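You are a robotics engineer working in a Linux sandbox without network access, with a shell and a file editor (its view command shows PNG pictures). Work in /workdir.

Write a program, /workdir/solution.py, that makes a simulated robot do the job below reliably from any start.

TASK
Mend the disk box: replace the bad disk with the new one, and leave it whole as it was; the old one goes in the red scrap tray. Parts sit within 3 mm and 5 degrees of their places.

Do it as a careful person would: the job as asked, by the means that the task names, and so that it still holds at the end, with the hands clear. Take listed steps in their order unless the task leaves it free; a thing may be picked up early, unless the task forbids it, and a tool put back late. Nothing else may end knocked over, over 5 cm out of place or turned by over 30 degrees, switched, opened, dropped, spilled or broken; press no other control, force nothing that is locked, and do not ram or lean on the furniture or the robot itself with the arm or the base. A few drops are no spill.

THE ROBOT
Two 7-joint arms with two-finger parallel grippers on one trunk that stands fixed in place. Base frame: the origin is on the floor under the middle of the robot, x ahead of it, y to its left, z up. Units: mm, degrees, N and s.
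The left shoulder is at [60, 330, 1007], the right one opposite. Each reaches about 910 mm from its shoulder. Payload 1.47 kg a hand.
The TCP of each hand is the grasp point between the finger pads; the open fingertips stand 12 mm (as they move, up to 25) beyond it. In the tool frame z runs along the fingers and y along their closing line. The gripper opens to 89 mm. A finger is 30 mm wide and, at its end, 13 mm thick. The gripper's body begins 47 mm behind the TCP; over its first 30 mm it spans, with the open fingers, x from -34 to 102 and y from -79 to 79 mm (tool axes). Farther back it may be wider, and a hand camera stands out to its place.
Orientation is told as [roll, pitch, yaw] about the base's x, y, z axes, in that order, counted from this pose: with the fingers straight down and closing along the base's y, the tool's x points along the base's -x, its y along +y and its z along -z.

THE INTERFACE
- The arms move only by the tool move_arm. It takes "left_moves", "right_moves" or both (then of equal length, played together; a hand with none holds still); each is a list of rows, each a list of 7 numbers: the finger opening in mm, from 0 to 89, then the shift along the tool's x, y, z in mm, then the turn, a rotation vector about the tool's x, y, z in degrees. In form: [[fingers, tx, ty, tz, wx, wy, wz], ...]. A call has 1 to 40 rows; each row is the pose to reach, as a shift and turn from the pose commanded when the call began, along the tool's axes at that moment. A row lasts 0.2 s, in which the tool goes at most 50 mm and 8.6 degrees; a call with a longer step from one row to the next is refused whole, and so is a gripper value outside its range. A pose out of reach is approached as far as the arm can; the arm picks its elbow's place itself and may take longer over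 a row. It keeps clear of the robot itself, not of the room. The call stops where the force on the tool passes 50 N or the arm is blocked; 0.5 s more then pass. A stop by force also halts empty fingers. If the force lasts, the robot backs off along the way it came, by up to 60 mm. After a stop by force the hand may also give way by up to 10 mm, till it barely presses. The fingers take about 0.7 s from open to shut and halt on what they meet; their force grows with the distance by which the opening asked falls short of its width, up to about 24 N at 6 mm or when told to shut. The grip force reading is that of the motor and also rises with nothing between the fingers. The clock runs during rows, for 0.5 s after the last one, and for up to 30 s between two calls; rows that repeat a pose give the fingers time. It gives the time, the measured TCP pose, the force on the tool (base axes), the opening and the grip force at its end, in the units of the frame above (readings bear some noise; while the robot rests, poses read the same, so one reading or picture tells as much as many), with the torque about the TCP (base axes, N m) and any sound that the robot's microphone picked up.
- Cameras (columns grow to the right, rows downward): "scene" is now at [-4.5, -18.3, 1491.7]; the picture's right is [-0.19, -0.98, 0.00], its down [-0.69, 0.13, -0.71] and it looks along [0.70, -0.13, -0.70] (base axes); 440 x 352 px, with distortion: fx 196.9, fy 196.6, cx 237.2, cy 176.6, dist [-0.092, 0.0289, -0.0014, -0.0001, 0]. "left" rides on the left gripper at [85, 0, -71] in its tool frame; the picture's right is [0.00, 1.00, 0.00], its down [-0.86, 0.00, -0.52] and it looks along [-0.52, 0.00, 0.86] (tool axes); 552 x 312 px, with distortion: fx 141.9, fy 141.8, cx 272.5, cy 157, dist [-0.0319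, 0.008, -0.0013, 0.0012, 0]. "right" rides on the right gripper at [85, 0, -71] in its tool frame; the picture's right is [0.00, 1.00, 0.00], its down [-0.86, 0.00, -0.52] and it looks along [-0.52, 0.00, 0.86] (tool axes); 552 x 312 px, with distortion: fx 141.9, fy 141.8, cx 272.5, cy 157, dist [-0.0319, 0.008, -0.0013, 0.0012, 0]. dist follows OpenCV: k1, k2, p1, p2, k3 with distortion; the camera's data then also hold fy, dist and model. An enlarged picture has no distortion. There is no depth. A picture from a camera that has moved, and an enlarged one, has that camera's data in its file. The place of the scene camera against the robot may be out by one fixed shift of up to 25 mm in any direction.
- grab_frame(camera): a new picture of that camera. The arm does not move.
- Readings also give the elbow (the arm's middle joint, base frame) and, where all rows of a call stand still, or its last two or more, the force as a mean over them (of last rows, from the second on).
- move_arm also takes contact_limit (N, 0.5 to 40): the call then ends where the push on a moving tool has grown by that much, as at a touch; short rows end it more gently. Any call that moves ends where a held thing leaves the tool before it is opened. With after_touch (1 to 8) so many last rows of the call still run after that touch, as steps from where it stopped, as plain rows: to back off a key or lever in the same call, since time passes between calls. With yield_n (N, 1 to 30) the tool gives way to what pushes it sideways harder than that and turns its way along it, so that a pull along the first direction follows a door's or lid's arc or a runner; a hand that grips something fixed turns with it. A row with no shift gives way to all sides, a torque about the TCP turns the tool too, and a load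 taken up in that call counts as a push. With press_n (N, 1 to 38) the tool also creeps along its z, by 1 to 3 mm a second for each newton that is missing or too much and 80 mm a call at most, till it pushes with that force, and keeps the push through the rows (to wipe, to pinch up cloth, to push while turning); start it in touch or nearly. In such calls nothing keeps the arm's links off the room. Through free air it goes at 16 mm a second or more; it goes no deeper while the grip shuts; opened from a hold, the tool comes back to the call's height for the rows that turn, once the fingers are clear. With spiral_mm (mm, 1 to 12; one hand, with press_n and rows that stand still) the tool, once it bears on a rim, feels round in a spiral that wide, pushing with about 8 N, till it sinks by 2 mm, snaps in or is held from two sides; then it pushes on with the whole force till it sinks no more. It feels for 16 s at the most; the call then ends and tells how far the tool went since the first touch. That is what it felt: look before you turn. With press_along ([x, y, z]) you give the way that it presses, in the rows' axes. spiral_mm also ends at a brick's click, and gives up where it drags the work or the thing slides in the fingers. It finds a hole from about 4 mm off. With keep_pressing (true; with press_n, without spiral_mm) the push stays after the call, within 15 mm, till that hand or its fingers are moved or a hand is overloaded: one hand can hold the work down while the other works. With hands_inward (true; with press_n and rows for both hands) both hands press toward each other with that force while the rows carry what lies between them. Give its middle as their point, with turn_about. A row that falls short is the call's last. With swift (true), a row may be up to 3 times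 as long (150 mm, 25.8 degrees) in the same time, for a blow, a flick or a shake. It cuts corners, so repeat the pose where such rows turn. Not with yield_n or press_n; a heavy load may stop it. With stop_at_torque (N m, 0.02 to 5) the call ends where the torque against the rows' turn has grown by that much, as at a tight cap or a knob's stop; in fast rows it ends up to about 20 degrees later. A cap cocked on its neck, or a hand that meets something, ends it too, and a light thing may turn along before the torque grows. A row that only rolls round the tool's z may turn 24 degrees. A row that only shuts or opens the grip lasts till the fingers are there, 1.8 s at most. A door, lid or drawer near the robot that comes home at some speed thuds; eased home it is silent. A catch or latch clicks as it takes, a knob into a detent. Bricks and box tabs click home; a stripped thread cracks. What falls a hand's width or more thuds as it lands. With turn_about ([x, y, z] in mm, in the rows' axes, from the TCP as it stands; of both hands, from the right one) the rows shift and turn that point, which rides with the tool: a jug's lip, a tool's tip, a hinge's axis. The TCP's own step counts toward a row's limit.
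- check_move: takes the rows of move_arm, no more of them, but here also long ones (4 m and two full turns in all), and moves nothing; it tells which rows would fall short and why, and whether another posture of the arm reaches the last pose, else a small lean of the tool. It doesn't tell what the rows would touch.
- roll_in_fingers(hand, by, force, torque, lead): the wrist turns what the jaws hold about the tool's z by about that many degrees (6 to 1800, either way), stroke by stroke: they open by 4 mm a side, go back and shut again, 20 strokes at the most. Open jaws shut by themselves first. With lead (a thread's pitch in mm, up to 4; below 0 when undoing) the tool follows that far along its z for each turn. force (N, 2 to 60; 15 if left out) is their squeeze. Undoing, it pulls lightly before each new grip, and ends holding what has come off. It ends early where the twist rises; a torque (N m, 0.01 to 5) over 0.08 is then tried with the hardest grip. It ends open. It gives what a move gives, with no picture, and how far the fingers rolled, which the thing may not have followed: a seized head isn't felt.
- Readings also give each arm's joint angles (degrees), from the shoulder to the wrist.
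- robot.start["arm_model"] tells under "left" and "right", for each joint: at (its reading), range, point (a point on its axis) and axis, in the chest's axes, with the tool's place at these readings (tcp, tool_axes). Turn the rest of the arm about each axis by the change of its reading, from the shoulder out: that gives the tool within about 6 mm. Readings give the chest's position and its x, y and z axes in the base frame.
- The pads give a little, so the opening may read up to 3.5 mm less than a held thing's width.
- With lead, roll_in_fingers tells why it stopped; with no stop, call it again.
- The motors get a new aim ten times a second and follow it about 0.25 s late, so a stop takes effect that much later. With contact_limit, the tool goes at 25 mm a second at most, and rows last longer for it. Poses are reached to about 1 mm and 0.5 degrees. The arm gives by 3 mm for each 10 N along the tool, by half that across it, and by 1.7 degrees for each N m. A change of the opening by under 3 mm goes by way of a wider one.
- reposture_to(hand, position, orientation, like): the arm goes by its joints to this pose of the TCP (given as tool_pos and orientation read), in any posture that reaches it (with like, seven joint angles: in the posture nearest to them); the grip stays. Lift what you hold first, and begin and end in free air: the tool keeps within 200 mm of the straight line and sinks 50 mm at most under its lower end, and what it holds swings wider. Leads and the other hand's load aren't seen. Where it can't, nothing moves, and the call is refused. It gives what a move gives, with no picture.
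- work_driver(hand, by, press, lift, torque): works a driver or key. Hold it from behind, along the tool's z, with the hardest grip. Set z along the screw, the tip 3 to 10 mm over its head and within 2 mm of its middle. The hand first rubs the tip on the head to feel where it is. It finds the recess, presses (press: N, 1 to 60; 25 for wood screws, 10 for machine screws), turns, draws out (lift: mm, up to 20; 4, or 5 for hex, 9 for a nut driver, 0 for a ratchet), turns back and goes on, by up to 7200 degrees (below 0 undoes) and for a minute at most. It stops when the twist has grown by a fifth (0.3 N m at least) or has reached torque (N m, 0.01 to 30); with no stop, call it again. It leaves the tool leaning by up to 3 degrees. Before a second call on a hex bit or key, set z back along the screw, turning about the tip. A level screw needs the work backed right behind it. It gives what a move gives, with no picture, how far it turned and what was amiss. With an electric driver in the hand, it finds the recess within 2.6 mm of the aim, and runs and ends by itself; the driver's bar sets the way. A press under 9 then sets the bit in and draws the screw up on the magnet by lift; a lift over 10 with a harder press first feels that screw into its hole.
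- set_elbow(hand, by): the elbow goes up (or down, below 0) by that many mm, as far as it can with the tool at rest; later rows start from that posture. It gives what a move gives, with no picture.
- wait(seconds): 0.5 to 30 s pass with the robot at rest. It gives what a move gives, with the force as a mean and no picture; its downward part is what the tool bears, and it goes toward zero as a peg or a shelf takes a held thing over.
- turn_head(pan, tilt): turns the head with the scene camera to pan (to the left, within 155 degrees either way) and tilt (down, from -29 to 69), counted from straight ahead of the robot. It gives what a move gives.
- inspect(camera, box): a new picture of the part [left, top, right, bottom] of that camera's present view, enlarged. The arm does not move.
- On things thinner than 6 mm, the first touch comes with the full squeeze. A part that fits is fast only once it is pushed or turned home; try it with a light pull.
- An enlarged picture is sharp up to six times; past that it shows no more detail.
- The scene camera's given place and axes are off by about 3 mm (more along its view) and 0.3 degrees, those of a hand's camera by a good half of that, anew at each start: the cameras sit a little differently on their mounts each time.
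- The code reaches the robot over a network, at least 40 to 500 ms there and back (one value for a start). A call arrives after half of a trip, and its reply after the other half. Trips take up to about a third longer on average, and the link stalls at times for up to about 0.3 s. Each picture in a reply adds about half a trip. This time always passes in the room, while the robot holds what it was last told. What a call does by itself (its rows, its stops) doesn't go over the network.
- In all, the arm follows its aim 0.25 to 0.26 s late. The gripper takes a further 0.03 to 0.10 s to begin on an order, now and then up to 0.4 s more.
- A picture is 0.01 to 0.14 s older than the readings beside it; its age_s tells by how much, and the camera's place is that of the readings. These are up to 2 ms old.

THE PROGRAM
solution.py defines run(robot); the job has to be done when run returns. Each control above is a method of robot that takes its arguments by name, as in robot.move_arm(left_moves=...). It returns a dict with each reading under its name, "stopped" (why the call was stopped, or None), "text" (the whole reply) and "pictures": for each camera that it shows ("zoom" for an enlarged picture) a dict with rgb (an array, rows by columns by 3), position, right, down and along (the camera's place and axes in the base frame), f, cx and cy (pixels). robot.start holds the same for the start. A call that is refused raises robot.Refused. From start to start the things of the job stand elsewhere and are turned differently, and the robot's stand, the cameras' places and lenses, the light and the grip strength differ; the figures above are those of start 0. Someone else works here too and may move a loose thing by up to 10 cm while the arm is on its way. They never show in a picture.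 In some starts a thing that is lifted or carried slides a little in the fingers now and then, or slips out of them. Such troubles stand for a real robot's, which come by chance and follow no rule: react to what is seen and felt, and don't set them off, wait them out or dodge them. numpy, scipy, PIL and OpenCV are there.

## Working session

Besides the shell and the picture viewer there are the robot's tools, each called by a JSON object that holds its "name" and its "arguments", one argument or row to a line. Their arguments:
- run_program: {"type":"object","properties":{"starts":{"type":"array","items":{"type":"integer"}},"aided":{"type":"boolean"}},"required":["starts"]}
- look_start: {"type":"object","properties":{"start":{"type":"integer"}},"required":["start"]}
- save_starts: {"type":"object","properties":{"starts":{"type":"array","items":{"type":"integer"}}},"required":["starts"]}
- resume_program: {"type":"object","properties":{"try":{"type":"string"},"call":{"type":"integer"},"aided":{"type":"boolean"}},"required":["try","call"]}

Start 0 reads:
time_s: 0.0
left_tool_pos: [541.7, 74.1, 1111.0]
left_orientation: [0.0, 0.0, 0.0]
left_wrist_force: [0.5, -0.4, 0.8]
left_torque: [0.01, -0.01, 0.01]
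left_width: 88.8
left_gripper_force: 0.0
left_joint angles: [37.4, 15.6, -11.9, 73.9, 3.2, 90.8, -154.1]
left_elbow: [167.1, 257.4, 1273.5]
right_tool_pos: [377.2, -268.1, 1109.1]
right_orientation: [0.0, 0.0, 0.0]
right_wrist_force: [0.5, -0.4, -0.8]
right_torque: [0.01, -0.01, 0.02]
right_width: 88.9
right_gripper_force: 0.1
right_joint angles: [74.2, -44.0, -39.2, 119.2, -26.2, 96.8, -139.5]
right_elbow: [45.3, -504.9, 1246.0]
chest position: [-0.1, 0.1, 1007.0]
chest axes: [[1.0, -0.0004, 0.0], [0.0004, 1.0, 0.0], [0.0, 0.0, 1.0]]
head pan, tilt: [-10.7, 44.8]
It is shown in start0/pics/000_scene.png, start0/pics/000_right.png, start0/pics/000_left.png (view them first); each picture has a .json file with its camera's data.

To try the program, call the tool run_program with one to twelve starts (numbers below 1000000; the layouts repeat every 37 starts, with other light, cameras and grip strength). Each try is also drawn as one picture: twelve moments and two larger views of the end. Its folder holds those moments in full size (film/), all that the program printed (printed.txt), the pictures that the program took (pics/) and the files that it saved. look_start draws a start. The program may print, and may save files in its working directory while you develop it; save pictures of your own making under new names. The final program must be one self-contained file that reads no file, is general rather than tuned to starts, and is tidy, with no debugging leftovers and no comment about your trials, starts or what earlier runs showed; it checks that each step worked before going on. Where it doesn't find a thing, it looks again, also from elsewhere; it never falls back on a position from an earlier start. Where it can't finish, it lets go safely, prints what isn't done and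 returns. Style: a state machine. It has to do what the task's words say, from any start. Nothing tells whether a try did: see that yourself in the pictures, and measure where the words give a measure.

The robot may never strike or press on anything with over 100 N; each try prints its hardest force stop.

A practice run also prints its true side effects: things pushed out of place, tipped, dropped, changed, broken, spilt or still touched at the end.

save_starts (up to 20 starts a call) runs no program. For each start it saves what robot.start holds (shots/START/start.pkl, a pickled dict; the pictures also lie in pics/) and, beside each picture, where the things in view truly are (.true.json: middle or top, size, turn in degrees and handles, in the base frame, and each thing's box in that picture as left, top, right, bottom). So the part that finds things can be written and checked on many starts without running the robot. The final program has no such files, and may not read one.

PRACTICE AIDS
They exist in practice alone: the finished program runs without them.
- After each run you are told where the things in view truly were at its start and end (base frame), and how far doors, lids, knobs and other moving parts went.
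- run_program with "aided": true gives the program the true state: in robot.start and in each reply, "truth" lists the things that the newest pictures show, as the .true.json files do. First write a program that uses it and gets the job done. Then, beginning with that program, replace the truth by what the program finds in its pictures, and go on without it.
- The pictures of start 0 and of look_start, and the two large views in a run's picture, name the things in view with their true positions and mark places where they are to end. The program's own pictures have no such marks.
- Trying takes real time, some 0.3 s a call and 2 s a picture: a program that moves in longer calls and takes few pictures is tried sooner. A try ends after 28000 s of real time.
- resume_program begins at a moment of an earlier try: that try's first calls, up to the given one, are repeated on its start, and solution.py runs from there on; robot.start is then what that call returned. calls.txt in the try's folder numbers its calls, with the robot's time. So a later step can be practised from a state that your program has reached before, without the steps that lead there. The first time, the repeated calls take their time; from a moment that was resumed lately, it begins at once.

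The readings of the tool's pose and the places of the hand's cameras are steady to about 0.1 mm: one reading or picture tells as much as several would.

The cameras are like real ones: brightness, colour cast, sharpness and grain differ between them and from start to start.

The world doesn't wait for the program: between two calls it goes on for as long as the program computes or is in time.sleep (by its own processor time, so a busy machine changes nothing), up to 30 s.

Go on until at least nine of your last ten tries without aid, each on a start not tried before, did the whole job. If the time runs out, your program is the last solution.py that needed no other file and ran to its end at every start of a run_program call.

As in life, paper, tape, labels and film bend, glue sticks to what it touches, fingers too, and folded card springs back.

```bash
cd /workdir; ls -laR . | head -50; cat start0/pics/*.json; nproc; free -g; python3 -V; pip list 2>/dev/null
```

```text
.:
total 16
drwxr-xr-x  4 agent agent 4096 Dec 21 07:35 .
drwxr-xr-x 22 root  root  4096 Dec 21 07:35 ..
drwxr-xr-x  2 agent agent 4096 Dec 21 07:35 pics
drwxr-xr-x  3 agent agent 4096 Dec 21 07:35 start0

./pics:
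total 8
drwxr-xr-x 2 agent agent 4096 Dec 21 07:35 .
drwxr-xr-x 4 agent agent 4096 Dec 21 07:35 ..

./start0:
total 12
drwxr-xr-x 3 agent agent 4096 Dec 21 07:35 .
drwxr-xr-x 4 agent agent 4096 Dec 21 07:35 ..
drwxr-xr-x 2 agent agent 4096 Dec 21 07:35 pics

./start0/pics:
total 664
drwxr-xr-x 2 agent agent   4096 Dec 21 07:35 .
drwxr-xr-x 3 agent agent   4096 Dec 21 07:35 ..
-rw-r--r-- 1 agent agent    272 Jan  1  1970 000_left.json
-rw-r--r-- 1 agent agent 226009 Jan  1  1970 000_left.png
-rw-r--r-- 1 agent agent    273 Jan  1  1970 000_right.json
-rw-r--r-- 1 agent agent 222368 Jan  1  1970 000_right.png
-rw-r--r-- 1 agent agent    275 Jan  1  1970 000_scene.json
-rw-r--r-- 1 agent agent 202548 Jan  1  1970 000_scene.png
{"position": [456.6, 75.7, 1182.9], "right": [0.0007, 1.0, -0.0005], "down": [0.8564, -0.0002, 0.5163], "along": [0.5163, -0.0008, -0.8564], "f": 141.9, "cx": 272.5, "cy": 157.0, "fy": 141.8, "dist": [-0.0319, 0.008, -0.0013, 0.0012, 0], "model": "radial", "age_s": 0.108}{"position": [291.9, -267.8, 1180.1], "right": [0.0006, 1.0, 0.0003], "down": [0.8563, -0.0006, 0.5165], "along": [0.5165, -0.0001, -0.8563], "f": 141.9, "cx": 272.5, "cy": 157.0, "fy": 141.8, "dist": [-0.0319, 0.008, -0.0013, 0.0012, 0], "model": "radial", "age_s": 0.121}{"position": [-4.5, -18.3, 1491.7], "right": [-0.1854, -0.9827, 0.0], "down": [-0.6923, 0.1307, -0.7097], "along": [0.6973, -0.1316, -0.7046], "f": 196.9, "cx": 237.2, "cy": 176.6, "fy": 196.6, "dist": [-0.092, 0.0289, -0.0014, -0.0001, 0], "model": "radial", "age_s": 0.119}2
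               total        used        free      shared  buff/cache   available
Mem:               3           0           3           0           0           3
Swap:              0           0           0
Python 3.13.15
```

View /workdir/start0/pics/000_scene.png

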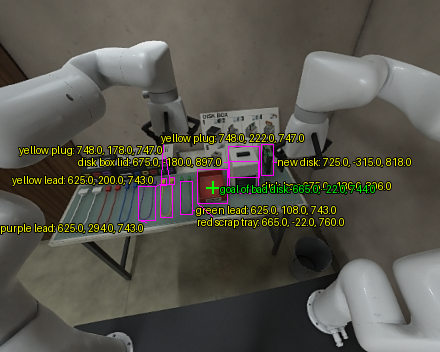

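View /workdir/start0/pics/000_right.png

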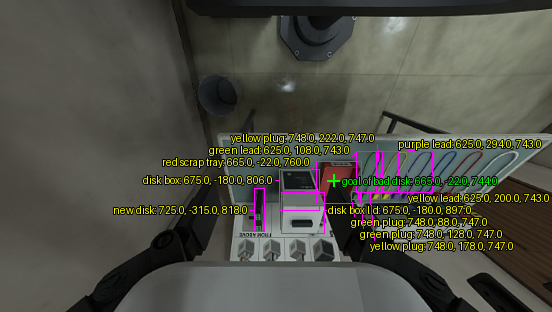

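View /workdir/start0/pics/000_left.png

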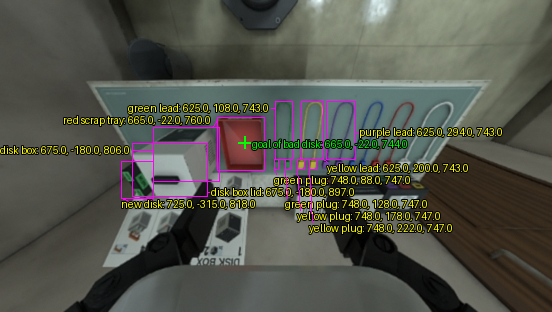

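{"name": "save_starts", "arguments": {
  "starts": [0,1,2,3,4,5,6,7,8,9,10,11]
}}

```text
shots/0: start.pkl, pics/000_scene.true.json, pics/000_right.true.json, pics/000_left.true.json
shots/1: start.pkl, pics/000_scene.true.json, pics/000_right.true.json, pics/000_left.true.json
shots/2: start.pkl, pics/000_scene.true.json, pics/000_right.true.json, pics/000_left.true.json
shots/3: start.pkl, pics/000_scene.true.json, pics/000_right.true.json, pics/000_left.true.json
shots/4: start.pkl, pics/000_scene.true.json, pics/000_right.true.json, pics/000_left.true.json
shots/5: start.pkl, pics/000_scene.true.json, pics/000_right.true.json, pics/000_left.true.json
shots/6: start.pkl, pics/000_scene.true.json, pics/000_right.true.json, pics/000_left.true.json
shots/7: start.pkl, pics/000_scene.true.json, pics/000_right.true.json, pics/000_left.true.json
shots/8: start.pkl, pics/000_scene.true.json, pics/000_right.true.json, pics/000_left.true.json
shots/9: start.pkl, pics/000_scene.true.json, pics/000_right.true.json, pics/000_left.true.json
shots/10: start.pkl, pics/000_scene.true.json, pics/000_right.true.json, pics/000_left.true.json
shots/11: start.pkl, pics/000_scene.true.json, pics/000_right.true.json, pics/000_left.true.json
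```

{"name": "look_start", "arguments": {
  "start": 1
}}

```text
time_s: 0.0
left_tool_pos: [462.6, 14.4, 1118.0]
left_orientation: [0.0, 0.0, 0.0]
left_wrist_force: [0.6, 0.2, -0.1]
left_torque: [0.01, -0.04, -0.03]
left_width: 88.7
left_gripper_force: 0.1
left_joint angles: [22.5, 8.3, 17.5, 82.5, -2.5, 89.6, -140.2]
left_elbow: [139.3, 276.2, 1290.2]
right_tool_pos: [368.9, -345.2, 1104.3]
right_orientation: [0.0, 0.0, 0.0]
right_wrist_force: [0.2, 0.2, 0.7]
right_torque: [-0.03, 0.02, 0.01]
right_width: 88.9
right_gripper_force: 0.2
right_joint angles: [-56.8, -42.6, 34.0, 122.4, 22.3, 94.6, 151.5]
right_elbow: [-6.0, -174.4, 1251.0]
chest position: [0.2, -0.0, 1007.2]
chest axes: [[1.0, 0.0, 0.0], [0.0, 1.0, 0.0], [0.0, 0.0, 1.0]]
head pan, tilt: [-9.1, 43.8]
pictures: runs/002_start1/pics/000_scene.png, runs/002_start1/pics/000_right.png, runs/002_start1/pics/000_left.png
```

```bash
cd /workdir; ls -R shots/0 runs; python3 -c "
import json
for c in ['scene','right','left']:
    d=json.load(open(f'shots/0/pics/000_{c}.true.json'))
    print(c)
    print(json.dumps(d,indent=None)[:5000])
"; python3 -c "
import pickle
d=pickle.load(open('shots/0/start.pkl','rb'))
for k,v in d.items():
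    if k=='pictures':
        for c,p in v.items(): print(c,{a:(b if a!='rgb' else b.shape) for a,b in p.items()})
    else: print(k,repr(v))
"
```

```text
runs:
002_start1

runs/002_start1:
pics

runs/002_start1/pics:
000_left.json
000_left.png
000_right.json
000_right.png
000_scene.json
000_scene.png

shots/0:
pics
start.pkl

shots/0/pics:
000_left.json
000_left.png
000_left.true.json
000_right.json
000_right.png
000_right.true.json
000_scene.json
000_scene.png
000_scene.true.json
scene
{"time_s": 0.0, "things": [{"name": "new disk", "centre": [725.0, -315.0, 818.0], "size": [20.0, 102.0, 147.0], "yaw": -90.0, "tilt": 0, "foot_top_z": [745.0, 892.0], "box": [261, 144, 273, 175]}, {"name": "disk box lid", "centre": [675.0, -180.0, 897.0], "size": [117.0, 128.0, 76.0], "yaw": -90.0, "tilt": 0, "foot_top_z": [859.0, 935.0], "box": [228, 146, 259, 177]}, {"name": "scrap tray", "top": [665.0, -22.0, 744.0], "size": [124.0, 174.0], "yaw": -90.0}, {"name": "green lead", "centre": [625.0, 108.0, 743.0], "corners": [[538.0, 94.0, 742.0], [725.0, 88.0, 747.0], [725.0, 128.0, 747.0], [538.0, 121.0, 742.0]], "top_z": 748.0, "box": [180, 181, 192, 214]}, {"name": "red scrap tray", "centre": [665.0, -22.0, 760.0], "size": [130.0, 180.0, 40.0], "yaw": -90.0, "tilt": 0, "foot_top_z": [740.0, 780.0], "box": [197, 169, 227, 203]}, {"name": "yellow lead", "centre": [625.0, 200.0, 743.0], "corners": [[542.0, 182.0, 742.0], [725.0, 178.0, 747.0], [725.0, 222.0, 747.0], [542.0, 218.0, 742.0]], "top_z": 748.0, "box": [160, 184, 172, 217]}, {"name": "green plug", "centre": [748.0, 88.0, 747.0], "size": [16.0, 15.0, 43.0], "yaw": -90.0, "tilt": 90, "foot_top_z": [740.0, 755.0]}, {"name": "green plug", "centre": [748.0, 128.0, 747.0], "size": [16.0, 15.0, 43.0], "yaw": -90.0, "tilt": 90, "foot_top_z":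 [740.0, 755.0]}, {"name": "disk box", "centre": [675.0, -180.0, 806.0], "size": [116.0, 129.0, 132.0], "yaw": -90.0, "tilt": 0, "foot_top_z": [740.0, 872.0], "box": [229, 161, 258, 193]}, {"name": "yellow plug", "centre": [748.0, 178.0, 747.0], "size": [20.0, 15.0, 43.0], "yaw": -90.0, "tilt": 90, "foot_top_z": [740.0, 755.0], "box": [169, 177, 174, 184]}, {"name": "purple lead", "centre": [625.0, 294.0, 743.0], "corners": [[542.0, 276.0, 742.0], [725.0, 270.0, 747.0], [725.0, 317.0, 747.0], [542.0, 312.0, 742.0]], "top_z": 748.0, "box": [138, 186, 155, 220]}, {"name": "yellow plug", "centre": [748.0, 222.0, 747.0], "size": [20.0, 15.0, 43.0], "yaw": -90.0, "tilt": 90, "foot_top_z": [740.0, 755.0], "box": [161, 178, 166, 185]}]}
right
{"time_s": 0.0, "things": [{"name": "new disk", "centre": [725.0, -315.0, 818.0], "size": [20.0, 102.0, 147.0], "yaw": -90.0, "tilt": 0, "foot_top_z": [745.0, 892.0], "box": [254, 188, 264, 231]}, {"name": "disk box lid", "centre": [675.0, -180.0, 897.0], "size": [117.0, 128.0, 76.0], "yaw": -90.0, "tilt": 0, "foot_top_z": [859.0, 935.0], "box": [281, 192, 324, 233]}, {"name": "scrap tray", "top": [665.0, -22.0, 744.0], "size": [124.0, 174.0], "yaw": -90.0}, {"name": "green lead", "centre": [625.0, 108.0, 743.0], "corners": [[538.0, 94.0, 742.0], [725.0, 88.0, 747.0], [725.0, 128.0, 747.0], [538.0, 121.0, 742.0]], "top_z": 748.0, "box": [356, 151, 382, 192]}, {"name": "red scrap tray", "centre": [665.0, -22.0, 760.0], "size": [130.0, 180.0, 40.0], "yaw": -90.0, "tilt": 0, "foot_top_z": [740.0, 780.0], "box": [316, 161, 361, 203]}, {"name": "yellow lead", "centre": [625.0, 200.0, 743.0], "corners": [[542.0, 182.0, 742.0], [725.0, 178.0, 747.0], [725.0, 222.0, 747.0], [542.0, 218.0, 742.0]], "top_z": 748.0, "box": [376, 151, 407, 192]}, {"name":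 "green plug", "centre": [748.0, 88.0, 747.0], "size": [16.0, 15.0, 43.0], "yaw": -90.0, "tilt": 90, "foot_top_z": [740.0, 755.0], "box": [351, 191, 358, 199]}, {"name": "green plug", "centre": [748.0, 128.0, 747.0], "size": [16.0, 15.0, 43.0], "yaw": -90.0, "tilt": 90, "foot_top_z": [740.0, 755.0], "box": [360, 192, 367, 199]}, {"name": "disk box", "centre": [675.0, -180.0, 806.0], "size": [116.0, 129.0, 132.0], "yaw": -90.0, "tilt": 0, "foot_top_z": [740.0, 872.0], "box": [279, 169, 319, 210]}, {"name": "yellow plug", "centre": [748.0, 178.0, 747.0], "size": [20.0, 15.0, 43.0], "yaw": -90.0, "tilt": 90, "foot_top_z": [740.0, 755.0], "box": [370, 192, 379, 199]}, {"name": "purple lead", "centre": [625.0, 294.0, 743.0], "corners": [[542.0, 276.0, 742.0], [725.0, 270.0, 747.0], [725.0, 317.0, 747.0], [542.0, 312.0, 742.0]], "top_z": 748.0, "box": [398, 151, 432, 192]}, {"name": "yellow plug", "centre": [748.0, 222.0, 747.0], "size": [20.0, 15.0, 43.0], "yaw": -90.0, "tilt": 90, "foot_top_z": [740.0, 755.0], "box": [381, 191, 389, 199]}]}
left
{"time_s": 0.0, "things": [{"name": "new disk", "centre": [725.0, -315.0, 818.0], "size": [20.0, 102.0, 147.0], "yaw": -90.0, "tilt": 0, "foot_top_z": [745.0, 892.0], "box": [121, 161, 153, 198]}, {"name": "disk box lid", "centre": [675.0, -180.0, 897.0], "size": [117.0, 128.0, 76.0], "yaw": -90.0, "tilt": 0, "foot_top_z": [859.0, 935.0], "box": [132, 143, 207, 196]}, {"name": "scrap tray", "top": [665.0, -22.0, 744.0], "size": [124.0, 174.0], "yaw": -90.0}, {"name": "green lead", "centre": [625.0, 108.0, 743.0], "corners": [[538.0, 94.0, 742.0], [725.0, 88.0, 747.0], [725.0, 128.0, 747.0], [538.0, 121.0, 742.0]], "top_z": 748.0, "box": [275, 101, 292, 159]}, {"name": "red scrap tray", "centre": [665.0, -22.0, 760.0], "size": [130.0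, 180.0, 40.0], "yaw": -90.0, "tilt": 0, "foot_top_z": [740.0, 780.0], "box": [217, 117, 264, 170]}, {"name": "yellow lead", "centre": [625.0, 200.0, 743.0], "corners": [[542.0, 182.0, 742.0], [725.0, 178.0, 747.0], [725.0, 222.0, 747.0], [542.0, 218.0, 742.0]], "top_z": 748.0, "box": [301, 101, 323, 159]}, {"name": "green plug", "centre": [748.0, 88.0, 747.0], "size": [16.0, 15.0, 43.0], "yaw": -90.0, "tilt": 90, "foot_top_z": [740.0, 755.0], "box": [274, 159, 278, 169]}, {"name": "green plug", "centre": [748.0, 128.0, 747.0], "size": [16.0, 15.0, 43.0], "yaw": -90.0, "tilt": 90, "foot_top_z": [740.0, 755.0], "box": [285, 159, 290, 169]}, {"name": "disk box", "centre": [675.0, -180.0, 806.0], "size": [116.0, 129.0, 132.0], "yaw": -90.0, "tilt": 0, "foot_top_z": [740.0, 872.0], "box": [153, 127, 219, 181]}, {"name": "yellow plug", "centre": [748.0, 178.0, 747.0], "size": [20.0, 15.0, 43.0], "yaw": -90.0, "tilt": 90, "foot_top_z": [740.0, 755.0], "box": [297, 159, 304, 169]}, {"name": "purple lead", "centre": [625.0, 294.0, 743.0], "corners": [[542.0, 276.0, 742.0], [725.0, 270.0, 747.0], [725.0, 317.0, 747.0], [542.0, 312.0, 742.0]], "top_z": 748.0, "box": [326, 101, 355, 159]}, {"name": "yellow plug", "centre": [748.0, 222.0, 747.0], "size": [20.0, 15.0, 43.0], "yaw": -90.0, "tilt": 90, "foot_top_z": [740.0, 755.0], "box": [309, 159, 316, 169]}]}
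stopped None
text 'time_s: 0.0\nleft_tool_pos: [541.7, 74.1, 1111.0]\nleft_orientation: [0.0, 0.0, 0.0]\nleft_wrist_force: [0.5, -0.4, 0.8]\nleft_torque: [0.01, -0.01, 0.01]\nleft_width: 88.8\nleft_gripper_force: 0.0\nleft_joint angles: [37.4, 15.6, -11.9, 73.9, 3.2, 90.8, -154.1]\nleft_elbow: [167.1, 257.4, 1273.5]\nright_tool_pos: [377.2, -268.1, 1109.1]\nright_orientation: [0.0, 0.0, 0.0]\nright_wrist_force: [0.5, -0.4, -0.8]\nright_torque: [0.01, -0.01, 0.02]\nright_width: 88.9\nright_gripper_force: 0.1\nright_joint angles: [74.2, -44.0, -39.2, 119.2, -26.2, 96.8, -139.5]\nright_elbow: [45.3, -504.9, 1246.0]\nchest position: [-0.1, 0.1, 1007.0]\nchest axes: [[1.0, -0.0004, 0.0], [0.0004, 1.0, 0.0], [0.0, 0.0, 1.0]]\nhead pan, tilt: [-10.7, 44.8]'
time_s 0.0
left_tool_pos [541.7, 74.1, 1111.0]
left_orientation [0.0, 0.0, 0.0]
left_wrist_force [0.5, -0.4, 0.8]
left_torque [0.01, -0.01, 0.01]
left_width 88.8
left_gripper_force 0.0
left_joint angles [37.4, 15.6, -11.9, 73.9, 3.2, 90.8, -154.1]
left_elbow [167.1, 257.4, 1273.5]
right_tool_pos [377.2, -268.1, 1109.1]
right_orientation [0.0, 0.0, 0.0]
right_wrist_force [0.5, -0.4, -0.8]
right_torque [0.01, -0.01, 0.02]
right_width 88.9
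right_gripper_force 0.1
right_joint angles [74.2, -44.0, -39.2, 119.2, -26.2, 96.8, -139.5]
right_elbow [45.3, -504.9, 1246.0]
chest position [-0.1, 0.1, 1007.0]
chest axes [[1.0, -0.0004, 0.0], [0.0004, 1.0, 0.0], [0.0, 0.0, 1.0]]
head pan, tilt [-10.7, 44.8]
scene {'position': array([  -4.5,  -18.3, 1491.7]), 'right': array([-0.1854, -0.9827,  0.    ]), 'down': array([-0.6923,  0.1307, -0.7097]), 'along': array([ 0.6973, -0.1316, -0.7046]), 'f': 196.9, 'cx': 237.2, 'cy': 176.6, 'fy': 196.6, 'dist': array([-0.092 ,  0.0289, -0.0014, -0.0001,  0.    ]), 'model': 'radial', 'age_s': 0.119, 'rgb': (352, 440, 3)}
right {'position': array([ 291.9, -267.8, 1180.1]), 'right': array([6.e-04, 1.e+00, 3.e-04]), 'down': array([ 8.563e-01, -6.000e-04,  5.165e-01]), 'along': array([ 5.165e-01, -1.000e-04, -8.563e-01]), 'f': 141.9, 'cx': 272.5, 'cy': 157.0, 'fy': 141.8, 'dist': array([-0.0319,  0.008 , -0.0013,  0.0012,  0.    ]), 'model': 'radial', 'age_s': 0.121, 'rgb': (312, 552, 3)}
left {'position': array([ 456.6,   75.7, 1182.9]), 'right': array([ 7.e-04,  1.e+00, -5.e-04]), 'down': array([ 8.564e-01, -2.000e-04,  5.163e-01]), 'along': array([ 5.163e-01, -8.000e-04, -8.564e-01]), 'f': 141.9, 'cx': 272.5, 'cy': 157.0, 'fy': 141.8, 'dist': array([-0.0319,  0.008 , -0.0013,  0.0012,  0.    ]), 'model': 'radial', 'age_s': 0.108, 'rgb': (312, 552, 3)}
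arm_model {'left': {'at': [37.39, 15.56, -11.95, 73.92, 3.22, 90.82, -154.09], 'range': [[-175.0, 175.0], [-116.0, 118.0], [-175.0, 175.0], [-3.0, 181.0], [-175.0, 175.0], [-95.0, 178.0], [-175.0, 175.0]], 'point': [[60.0, 330.0, 0.0], [60.0, 330.0, 0.0], [122.4, 282.3, 282.3], [168.4, 260.9, 268.5], [473.5, 107.8, 350.9], [473.5, 107.8, 350.9], [541.8, 74.5, 253.9]], 'axis': [[0.0, 0.0, -1.0], [0.6073, 0.7945, 0.0], [-0.2131, 0.1629, -0.9633], [0.4357, 0.8984, 0.0555], [-0.8993, 0.4371, -0.0146], [0.4371, 0.8994, -0.0006], [0.0001, 0.0007, 1.0]], 'slides': [False, False, False, False, False, False, False], 'tcp': [541.8, 74.4, 104.1], 'tool_axes': [[-1.0, 0.0001, 0.0001], [0.0001, 1.0, -0.0007], [-0.0001, -0.0007, -1.0]]}, 'right': {'at': [74.23, -43.95, -39.23, 119.17, -26.23, 96.81, -139.53], 'range': [[-175.0, 175.0], [-116.0, 118.0], [-175.0, 175.0], [-3.0, 181.0], [-175.0, 175.0], [-95.0, 178.0], [-175.0, 175.0]], 'point': [[60.0, -330.0, 0.0], [60.0, -330.0, 0.0], [4.7, -525.7, 210.9], [44.6, -506.6, 239.2], [319.4, -317.4, 348.8], [319.4, -317.4, 348.8], [377.3, -268.1, 251.8]], 'axis': [[0.0, 0.0, 1.0], [-0.9624, 0.2717, 0.0], [-0.1886, -0.668, 0.7199], [-0.6218, 0.6486, 0.4389], [0.7557, 0.6441, 0.1187], [-0.6487, 0.761, 0.0], [0.0, 0.0001, -1.0]], 'slides': [False, False, False, False, False, False, False], 'tcp': [377.3, -268.0, 102.0], 'tool_axes': [[-1.0, 0.0004, 0.0], [0.0004, 1.0, 0.0001], [0.0, 0.0001, -1.0]]}}
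```

```bash
cd /workdir; python3 -c "
import json,pickle
for s in range(12):
    th={}
    for c in ['scene','right','left']:
        d=json.load(open(f'shots/{s}/pics/000_{c}.true.json'))
        for t in d['things']:
            if 'lead' in t['name'] or 'plug' in t['name']: continue
            th[t['name']]=t
    st=pickle.load(open(f'shots/{s}/start.pkl','rb'))
    print(s, st['left_tool_pos'],st['right_tool_pos'],st['head pan, tilt'], st['chest position'])
    for n in sorted(th):
        t=th[n]; print('   ',n,{k:v for k,v in t.items() if k not in('name','box')})
"
python3 -c "
from PIL import Image
ims=[Image.open(f'shots/{s}/pics/000_scene.png') for s in range(12)]
W=Image.new('RGB',(440*4,352*3))
for i,m in enumerate(ims): W.paste(m,((i%4)*440,(i//4)*352))
W.save('pics/scenes.png')
"
```

```text
0 [541.7, 74.1, 1111.0] [377.2, -268.1, 1109.1] [-10.7, 44.8] [-0.1, 0.1, 1007.0]
    disk box {'centre': [675.0, -180.0, 806.0], 'size': [116.0, 129.0, 132.0], 'yaw': -90.0, 'tilt': 0, 'foot_top_z': [740.0, 872.0]}
    disk box lid {'centre': [675.0, -180.0, 897.0], 'size': [117.0, 128.0, 76.0], 'yaw': -90.0, 'tilt': 0, 'foot_top_z': [859.0, 935.0]}
    new disk {'centre': [725.0, -315.0, 818.0], 'size': [20.0, 102.0, 147.0], 'yaw': -90.0, 'tilt': 0, 'foot_top_z': [745.0, 892.0]}
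    red scrap tray {'centre': [665.0, -22.0, 760.0], 'size': [130.0, 180.0, 40.0], 'yaw': -90.0, 'tilt': 0, 'foot_top_z': [740.0, 780.0]}
    scrap tray {'top': [665.0, -22.0, 744.0], 'size': [124.0, 174.0], 'yaw': -90.0}
1 [462.6, 14.4, 1118.0] [368.9, -345.2, 1104.3] [-9.1, 43.8] [0.2, -0.0, 1007.2]
    disk box lid {'centre': [725.0, -230.0, 897.0], 'size': [117.0, 128.0, 76.0], 'yaw': -90.0, 'tilt': 0, 'foot_top_z': [859.0, 935.0]}
    new disk {'centre': [775.0, -365.0, 818.0], 'size': [20.0, 102.0, 147.0], 'yaw': -90.0, 'tilt': 0, 'foot_top_z': [745.0, 892.0]}
    scrap tray {'top': [715.0, -72.0, 744.0], 'size': [124.0, 174.0], 'yaw': -90.0}
2 [391.4, 4.1, 1141.9] [310.5, -239.0, 1161.6] [-14.8, 43.8] [-0.2, -0.2, 1006.9]
    disk box lid {'centre': [675.0, -230.0, 897.0], 'size': [117.0, 128.0, 76.0], 'yaw': -90.0, 'tilt': 0, 'foot_top_z': [859.0, 935.0]}
    new disk {'centre': [725.0, -365.0, 818.0], 'size': [20.0, 102.0, 147.0], 'yaw': -90.0, 'tilt': 0, 'foot_top_z': [745.0, 892.0]}
    scrap tray {'top': [665.0, -72.0, 744.0], 'size': [124.0, 174.0], 'yaw': -90.0}
3 [389.8, 39.7, 1063.5] [345.1, -308.3, 1152.8] [-7.9, 45.0] [-0.1, -0.1, 1006.8]
    disk box {'centre': [675.0, -180.0, 806.0], 'size': [116.0, 129.0, 132.0], 'yaw': -90.0, 'tilt': 0, 'foot_top_z': [740.0, 872.0]}
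    disk box lid {'centre': [675.0, -180.0, 897.0], 'size': [117.0, 128.0, 76.0], 'yaw': -90.0, 'tilt': 0, 'foot_top_z': [859.0, 935.0]}
    new disk {'centre': [725.0, -315.0, 818.0], 'size': [20.0, 102.0, 147.0], 'yaw': -90.0, 'tilt': 0, 'foot_top_z': [745.0, 892.0]}
    red scrap tray {'centre': [665.0, -22.0, 760.0], 'size': [130.0, 180.0, 40.0], 'yaw': -90.0, 'tilt': 0, 'foot_top_z': [740.0, 780.0]}
    scrap tray {'top': [665.0, -22.0, 744.0], 'size': [124.0, 174.0], 'yaw': -90.0}
4 [500.7, 74.4, 1119.1] [349.5, -303.2, 1116.3] [-11.0, 44.6] [-0.2, -0.1, 1007.0]
    disk box {'centre': [675.0, -180.0, 806.0], 'size': [116.0, 129.0, 132.0], 'yaw': -90.0, 'tilt': 0, 'foot_top_z': [740.0, 872.0]}
    disk box lid {'centre': [675.0, -180.0, 897.0], 'size': [117.0, 128.0, 76.0], 'yaw': -90.0, 'tilt': 0, 'foot_top_z': [859.0, 935.0]}
    new disk {'centre': [725.0, -315.0, 818.0], 'size': [20.0, 102.0, 147.0], 'yaw': -90.0, 'tilt': 0, 'foot_top_z': [745.0, 892.0]}
    red scrap tray {'centre': [665.0, -22.0, 760.0], 'size': [130.0, 180.0, 40.0], 'yaw': -90.0, 'tilt': 0, 'foot_top_z': [740.0, 780.0]}
    scrap tray {'top': [665.0, -22.0, 744.0], 'size': [124.0, 174.0], 'yaw': -90.0}
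5 [390.8, 27.1, 1098.6] [377.9, -335.3, 1075.7] [-16.3, 44.7] [0.0, -0.1, 1007.1]
    disk box {'centre': [675.0, -230.0, 806.0], 'size': [116.0, 129.0, 132.0], 'yaw': -90.0, 'tilt': 0, 'foot_top_z': [740.0, 872.0]}
    disk box lid {'centre': [675.0, -230.0, 897.0], 'size': [117.0, 128.0, 76.0], 'yaw': -90.0, 'tilt': 0, 'foot_top_z': [859.0, 935.0]}
    new disk {'centre': [725.0, -365.0, 818.0], 'size': [20.0, 102.0, 147.0], 'yaw': -90.0, 'tilt': 0, 'foot_top_z': [745.0, 892.0]}
    scrap tray {'top': [665.0, -72.0, 744.0], 'size': [124.0, 174.0], 'yaw': -90.0}
6 [462.0, 27.4, 1138.3] [393.9, -351.3, 1081.7] [-14.7, 45.9] [-0.0, 0.2, 1007.0]
    disk box {'centre': [675.0, -180.0, 806.0], 'size': [116.0, 129.0, 132.0], 'yaw': -90.0, 'tilt': 0, 'foot_top_z': [740.0, 872.0]}
    disk box lid {'centre': [675.0, -180.0, 897.0], 'size': [117.0, 128.0, 76.0], 'yaw': -90.0, 'tilt': 0, 'foot_top_z': [859.0, 935.0]}
    new disk {'centre': [725.0, -315.0, 818.0], 'size': [20.0, 102.0, 147.0], 'yaw': -90.0, 'tilt': 0, 'foot_top_z': [745.0, 892.0]}
    red scrap tray {'centre': [665.0, -22.0, 760.0], 'size': [130.0, 180.0, 40.0], 'yaw': -90.0, 'tilt': 0, 'foot_top_z': [740.0, 780.0]}
    scrap tray {'top': [665.0, -22.0, 744.0], 'size': [124.0, 174.0], 'yaw': -90.0}
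7 [319.6, 20.4, 1171.8] [354.0, -297.8, 1145.6] [-11.8, 45.1] [-0.1, -0.2, 1007.0]
    disk box lid {'centre': [675.0, -180.0, 897.0], 'size': [117.0, 128.0, 76.0], 'yaw': -90.0, 'tilt': 0, 'foot_top_z': [859.0, 935.0]}
    new disk {'centre': [725.0, -315.0, 818.0], 'size': [20.0, 102.0, 147.0], 'yaw': -90.0, 'tilt': 0, 'foot_top_z': [745.0, 892.0]}
    scrap tray {'top': [665.0, -22.0, 744.0], 'size': [124.0, 174.0], 'yaw': -90.0}
8 [390.1, 34.6, 1080.4] [487.4, -455.9, 1100.1] [-15.2, 45.4] [0.0, 0.1, 1006.9]
    disk box {'centre': [675.0, -180.0, 806.0], 'size': [116.0, 129.0, 132.0], 'yaw': -90.0, 'tilt': 0, 'foot_top_z': [740.0, 872.0]}
    disk box lid {'centre': [675.0, -180.0, 897.0], 'size': [117.0, 128.0, 76.0], 'yaw': -90.0, 'tilt': 0, 'foot_top_z': [859.0, 935.0]}
    new disk {'centre': [725.0, -315.0, 818.0], 'size': [20.0, 102.0, 147.0], 'yaw': -90.0, 'tilt': 0, 'foot_top_z': [745.0, 892.0]}
    red scrap tray {'centre': [665.0, -22.0, 760.0], 'size': [130.0, 180.0, 40.0], 'yaw': -90.0, 'tilt': 0, 'foot_top_z': [740.0, 780.0]}
    scrap tray {'top': [665.0, -22.0, 744.0], 'size': [124.0, 174.0], 'yaw': -90.0}
9 [462.8, 6.3, 1090.2] [448.9, -391.0, 1074.6] [-10.9, 44.5] [-0.0, 0.0, 1006.9]
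    disk box {'centre': [675.0, -230.0, 806.0], 'size': [116.0, 129.0, 132.0], 'yaw': -90.0, 'tilt': 0, 'foot_top_z': [740.0, 872.0]}
    disk box lid {'centre': [675.0, -230.0, 897.0], 'size': [117.0, 128.0, 76.0], 'yaw': -90.0, 'tilt': 0, 'foot_top_z': [859.0, 935.0]}
    new disk {'centre': [725.0, -365.0, 818.0], 'size': [20.0, 102.0, 147.0], 'yaw': -90.0, 'tilt': 0, 'foot_top_z': [745.0, 892.0]}
    red scrap tray {'centre': [665.0, -72.0, 760.0], 'size': [130.0, 180.0, 40.0], 'yaw': -90.0, 'tilt': 0, 'foot_top_z': [740.0, 780.0]}
    scrap tray {'top': [665.0, -72.0, 744.0], 'size': [124.0, 174.0], 'yaw': -90.0}
10 [462.9, -4.0, 1073.8] [342.7, -310.6, 1110.6] [-21.7, 46.3] [0.1, 0.2, 1007.0]
    disk box {'centre': [675.0, -280.0, 806.0], 'size': [116.0, 129.0, 132.0], 'yaw': -90.0, 'tilt': 0, 'foot_top_z': [740.0, 872.0]}
    disk box lid {'centre': [675.0, -280.0, 897.0], 'size': [117.0, 128.0, 76.0], 'yaw': -90.0, 'tilt': 0, 'foot_top_z': [859.0, 935.0]}
    new disk {'centre': [725.0, -415.0, 818.0], 'size': [20.0, 102.0, 147.0], 'yaw': -90.0, 'tilt': 0, 'foot_top_z': [745.0, 892.0]}
    red scrap tray {'centre': [665.0, -122.0, 760.0], 'size': [130.0, 180.0, 40.0], 'yaw': -90.0, 'tilt': 0, 'foot_top_z': [740.0, 780.0]}
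    scrap tray {'top': [665.0, -122.0, 744.0], 'size': [124.0, 174.0], 'yaw': -90.0}
11 [318.9, 31.6, 1144.6] [311.2, -237.6, 1158.5] [-12.8, 43.9] [0.0, -0.1, 1007.0]
    disk box lid {'centre': [675.0, -230.0, 897.0], 'size': [117.0, 128.0, 76.0], 'yaw': -90.0, 'tilt': 0, 'foot_top_z': [859.0, 935.0]}
    new disk {'centre': [725.0, -365.0, 818.0], 'size': [20.0, 102.0, 147.0], 'yaw': -90.0, 'tilt': 0, 'foot_top_z': [745.0, 892.0]}
    scrap tray {'top': [665.0, -72.0, 744.0], 'size': [124.0, 174.0], 'yaw': -90.0}
```

View /workdir/pics/scenes.png

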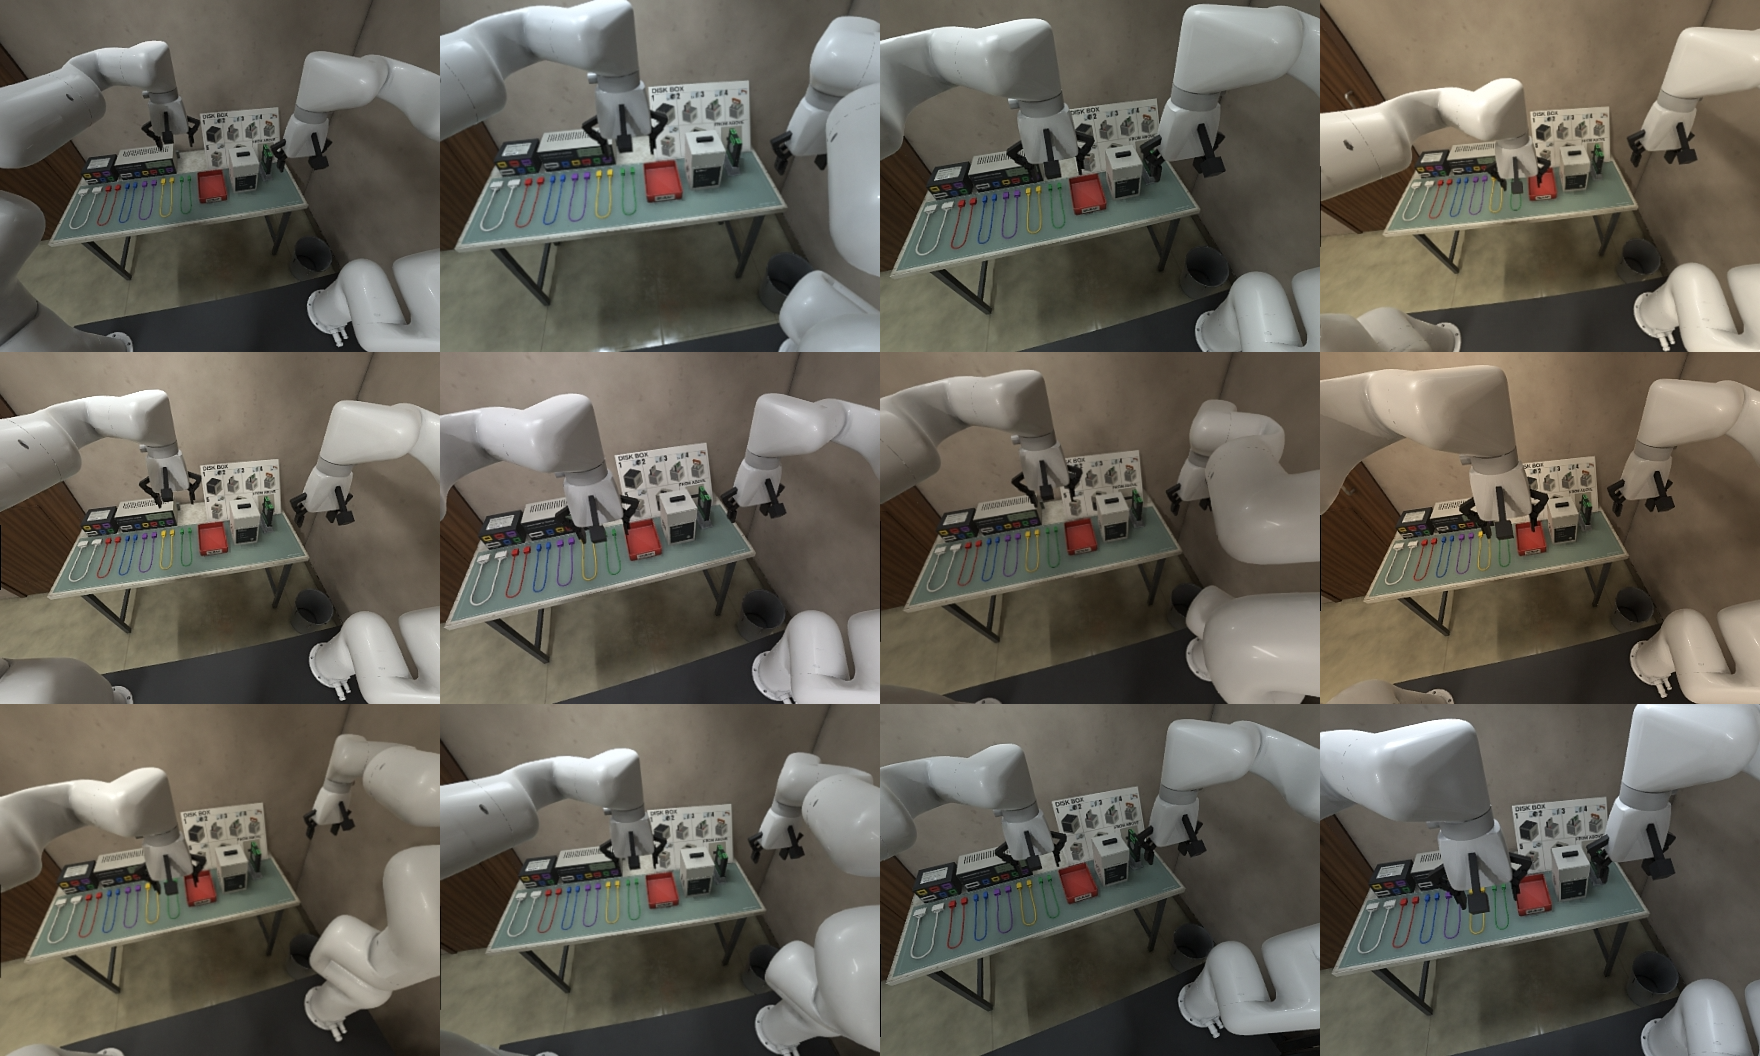

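```bash
cd /workdir; mkdir -p dev; cat > dev/lib.py <<'EOF'
import numpy as np, cv2
from scipy.spatial.transform import Rotation as Rot
R0 = np.diag([-1.0, 1.0, -1.0])
def ori2R(o):
    return Rot.from_euler('xyz', o, degrees=True).as_matrix() @ R0
class Arm:
    def __init__(s, robot, hand, r=None):
        s.robot=robot; s.hand=hand
        r = r or robot.start
        s.r=r
        s.p=np.array(r[hand+'_tool_pos'],float); s.R=ori2R(r[hand+'_orientation']); s.w=min(89,r[hand+'_width'])
    def meas(s):
        return np.array(s.r[s.hand+'_tool_pos'],float), ori2R(s.r[s.hand+'_orientation'])
    def go(s,p=None,R=None,w=None,step=35,astep=7,hold=0,**kw):
        p=s.p if p is None else np.array(p,float); R=s.R if R is None else R
        w=s.w if w is None else w
        d=s.R.T@(p-s.p); rv=Rot.from_matrix(s.R.T@R).as_rotvec(degrees=True)
        n=max(1,int(np.ceil(max(np.linalg.norm(d)/step,np.linalg.norm(rv)/astep))))
        n=min(n,40-hold)
        rows=[[float(w),*map(float,d*i/n),*map(float,rv*i/n)] for i in range(1,n+1)]
        rows+= [rows[-1]]*hold
        s.r=s.robot.move_arm(**{s.hand+'_moves':rows},**kw)
        s.w=w
        if s.r['stopped']:
            s.p,s.R=s.meas()
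        else:
            s.p,s.R=p,R
        h=s.hand
        print('go',np.round(p,1),'->',s.r[h+'_tool_pos'],s.r[h+'_orientation'],'F',s.r[h+'_wrist_force'],'T',s.r[h+'_torque'],'w',s.r[h+'_width'],s.r[h+'_gripper_force'],s.r['stopped'],'t',s.r['time_s'], [l for l in s.r['text'].split('\n') if not l.startswith(('left_','right_','chest','head','time_s'))])
        return s.r
def proj(pic,P):
    P=np.atleast_2d(np.array(P,float))-pic['position']
    x=P@pic['right']/(P@pic['along']); y=P@pic['down']/(P@pic['along'])
    if 'dist' in pic and pic['dist'] is not None:
        k1,k2,p1,p2,k3=pic['dist']; r2=x*x+y*y; g=1+k1*r2+k2*r2**2+k3*r2**3
        x,y=x*g+2*p1*x*y+p2*(r2+2*x*x), y*g+p1*(r2+2*y*y)+2*p2*x*y
    return np.c_[pic['cx']+pic['f']*x, pic['cy']+pic.get('fy',pic['f'])*y]
EOF
cat dev/lib.py > solution.py; cat >> solution.py <<'EOF'
def run(robot):
    print(robot.start.get('truth'))
    r=robot.inspect(camera='scene',box=[195,100,285,172])
    print(r['text']); print({k:{a:(b if a!='rgb' else b.shape) for a,b in v.items()} for k,v in r['pictures'].items()})
    robot.inspect(camera='scene',box=[215,135,290,200])
    A=Arm(robot,'right')
    r=A.go([600,-180,1080],ori2R([0,-45,0]))
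    print(r['text']); print(r['pictures'].keys())
    r=robot.grab_frame(camera='right')
    r=robot.inspect(camera='right',box=[180,80,380,230])
    print(r['text']); print({k:{a:(b if a!='rgb' else b.shape) for a,b in v.items()} for k,v in r['pictures'].items()})
    r=A.go([700,-180,1080],ori2R([0,-60,0]))
    r=robot.grab_frame(camera='right')
    r=robot.inspect(camera='right',box=[180,80,380,230])
EOF
```

```text
(no output)
```

{"name": "run_program", "arguments": {
  "starts": [0],
  "aided": true
}}

```text
start 0: the program ran to its end; ended at 5 s after 8 calls; force stops 0; side effects: none; picture: runs/003_start0/film.png
truly, at the start (base frame, mm): new disk middle [725.0, -315.0, 818.0], turned -90.0 degrees; disk box lid middle [675.0, -180.0, 897.0], turned -90.0 degrees; scrap tray top [665.0, -22.0, 744.0], turned -90.0 degrees; green lead middle [625.0, 108.0, 743.0]; red scrap tray middle [665.0, -22.0, 760.0], turned -90.0 degrees; yellow lead middle [625.0, 200.0, 743.0]; green plug middle [748.0, 88.0, 747.0], turned -90.0 degrees; green plug middle [748.0, 128.0, 747.0], turned -90.0 degrees; disk box middle [675.0, -180.0, 806.0], turned -90.0 degrees; yellow plug middle [748.0, 178.0, 747.0], turned -90.0 degrees; purple lead middle [625.0, 294.0, 743.0]; yellow plug middle [748.0, 222.0, 747.0], turned -90.0 degrees
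truly, at the end (base frame, mm): new disk middle [725.0, -315.0, 818.0], turned -90.0 degrees; disk box lid middle [675.0, -180.0, 897.0], turned -90.0 degrees; scrap tray top [665.0, -22.0, 744.0], turned -90.0 degrees; disk box middle [675.0, -180.0, 806.0], turned -90.0 degrees; leaflet middle [889.0, -220.0, 873.0], turned -90.0 degrees; red scrap tray middle [665.0, -22.0, 760.0], turned -90.0 degrees; green lead middle [625.0, 108.0, 743.0]; yellow lead middle [625.0, 200.0, 743.0]; green plug middle [748.0, 88.0, 747.0], turned -90.0 degrees; green plug middle [748.0, 128.0, 747.0], turned -90.0 degrees; yellow plug middle [748.0, 178.0, 747.0], turned -90.0 degrees; purple lead middle [625.0, 294.0, 743.0]; yellow plug middle [748.0, 222.0, 747.0], turned -90.0 degrees
 'yaw': -90.0, 'tilt': 90, 'foot_top_z': [740.0, 755.0]}, {'name': 'disk box', 'centre': [675.0, -180.0, 806.0], 'size': [116.0, 129.0, 132.0], 'yaw': -90.0, 'tilt': 0, 'foot_top_z': [740.0, 872.0]}, {'name': 'yellow plug', 'centre': [748.0, 178.0, 747.0], 'size': [20.0, 15.0, 43.0], 'yaw': -90.0, 'tilt': 90, 'foot_top_z': [740.0, 755.0]}, {'name': 'purple lead', 'centre': [625.0, 294.0, 743.0], 'corners': [[542.0, 276.0, 742.0], [725.0, 270.0, 747.0], [725.0, 317.0, 747.0], [542.0, 312.0, 742.0]], 'top_z': 748.0}, {'name': 'yellow plug', 'centre': [748.0, 222.0, 747.0], 'size': [20.0, 15.0, 43.0], 'yaw': -90.0, 'tilt': 90, 'foot_top_z': [740.0, 755.0]}]
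4.78 times; it has an f, cx and cy of its own
{'zoom': {'position': array([  -4.5,  -18.3, 1491.7]), 'right': array([-0.185 , -0.9827,  0.    ]), 'down': array([-0.6924,  0.1303, -0.7096]), 'along': array([ 0.6974, -0.1313, -0.7046]), 'f': 940.4, 'cx': 206.2, 'cy': 372.8, 'age_s': 0.126, 'rgb': (351, 440, 3)}}
go [ 600. -180. 1080.] -> [599.9, -180.7, 1081.2] [-0.2, -44.7, 0.1] F [0.2, 0.1, -0.3] T [-0.01, 0.02, 0.0] w 88.9 0.1 None t 2.4 ["right joints allow a turn about the tool's z of: [310.0, -60.0]"]
time_s: 2.4
left_tool_pos: [541.6, 74.0, 1111.0]
left_orientation: [0.0, 0.0, 0.0]
left_wrist_force: [0.6, 0.0, 0.0]
left_torque: [0.04, -0.03, -0.04]
left_width: 88.8
left_gripper_force: 0.1
left_joint angles: [37.4, 15.6, -11.9, 73.9, 3.2, 90.8, -154.1]
left_elbow: [167.1, 257.4, 1273.5]
right_tool_pos: [599.9, -180.7, 1081.2]
right_orientation: [-0.2, -44.7, 0.1]
right_wrist_force: [0.2, 0.1, -0.3]
right_torque: [-0.01, 0.02, 0.0]
right_width: 88.9
right_gripper_force: 0.1
right_joint angles: [77.8, -17.8, -55.4, 124.4, -56.5, 33.0, -121.9]
right_elbow: [88.8, -397.9, 1292.7]
right joints allow a turn about the tool's z of: [310.0, -60.0]
chest position: [-0.2, 0.0, 1007.0]
chest axes: [[1.0, 0.0, 0.0001], [0.0, 1.0, 0.0001], [-0.0001, -0.0001, 1.0]]
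head pan, tilt: [-10.7, 44.8]
dict_keys([])
2.05 times; it has an f, cx and cy of its own
{'zoom': {'position': array([ 490. , -180.8, 1070.5]), 'right': array([-0.0012,  1.    , -0.002 ]), 'down': array([0.2421, 0.0022, 0.9702]), 'along': array([ 9.703e-01,  6.000e-04, -2.421e-01]), 'f': 291.1, 'cx': 260.5, 'cy': 160.9, 'age_s': 0.136, 'rgb': (315, 552, 3)}}
go [ 700. -180. 1080.] -> [701.2, -181.6, 1079.2] [0.4, -59.8, -0.5] F [0.3, 0.4, 1.0] T [-0.01, -0.02, 0.02] w 88.9 0.0 None t 4.8 ["right joints allow a turn about the tool's z of: [360.0, -70.0]"]
```

```bash
cd /workdir; ls -R runs/003_start0; cat runs/003_start0/calls.txt; cat > dev/mont.py <<'EOF'
import sys
from PIL import Image, ImageDraw
def mont(files,out,cols=2,scale=1.0,label=True):
    ims=[Image.open(f).convert('RGB') for f in files]
    ims=[m.resize((int(m.width*scale),int(m.height*scale)),Image.LANCZOS) for m in ims]
    w=max(m.width for m in ims);h=max(m.height for m in ims)
    rows=(len(ims)+cols-1)//cols
    W=Image.new('RGB',(w*cols,h*rows))
    for i,m in enumerate(ims):
        if label: ImageDraw.Draw(m).text((2,2),'/'.join(files[i].split('/')[-3:]).replace('/pics',''),fill=(255,255,0))
        W.paste(m,((i%cols)*w,(i//cols)*h))
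    W.save(out)
if __name__=='__main__':
    mont(sys.argv[4:],sys.argv[1],int(sys.argv[2]),float(sys.argv[3]))
EOF
python3 dev/mont.py pics/m.png 2 1.5 $(ls runs/003_start0/pics/*.png | grep -v 000_)
```

```text
runs/003_start0:
calls.txt
film
film.png
pics
printed.txt
solution.py

runs/003_start0/film:
00_0s.png
01_0s.png
02_0s.png
03_5s.png
04_5s.png
05_5s.png
06_5s.png
07_5s.png
08_5s.png
09_5s.png
10_5s.png
11_5s.png

runs/003_start0/pics:
000_left.json
000_left.png
000_right.json
000_right.png
000_scene.json
000_scene.png
001_zoom.json
001_zoom.png
002_zoom.json
002_zoom.png
004_right.json
004_right.png
005_zoom.json
005_zoom.png
007_right.json
007_right.png
008_zoom.json
008_zoom.png
1 0.1 s inspect
2 0.3 s inspect
3 2.4 s move_arm
4 2.5 s grab_frame
5 2.7 s inspect
6 4.8 s move_arm
7 4.9 s grab_frame
8 5.1 s inspect
```

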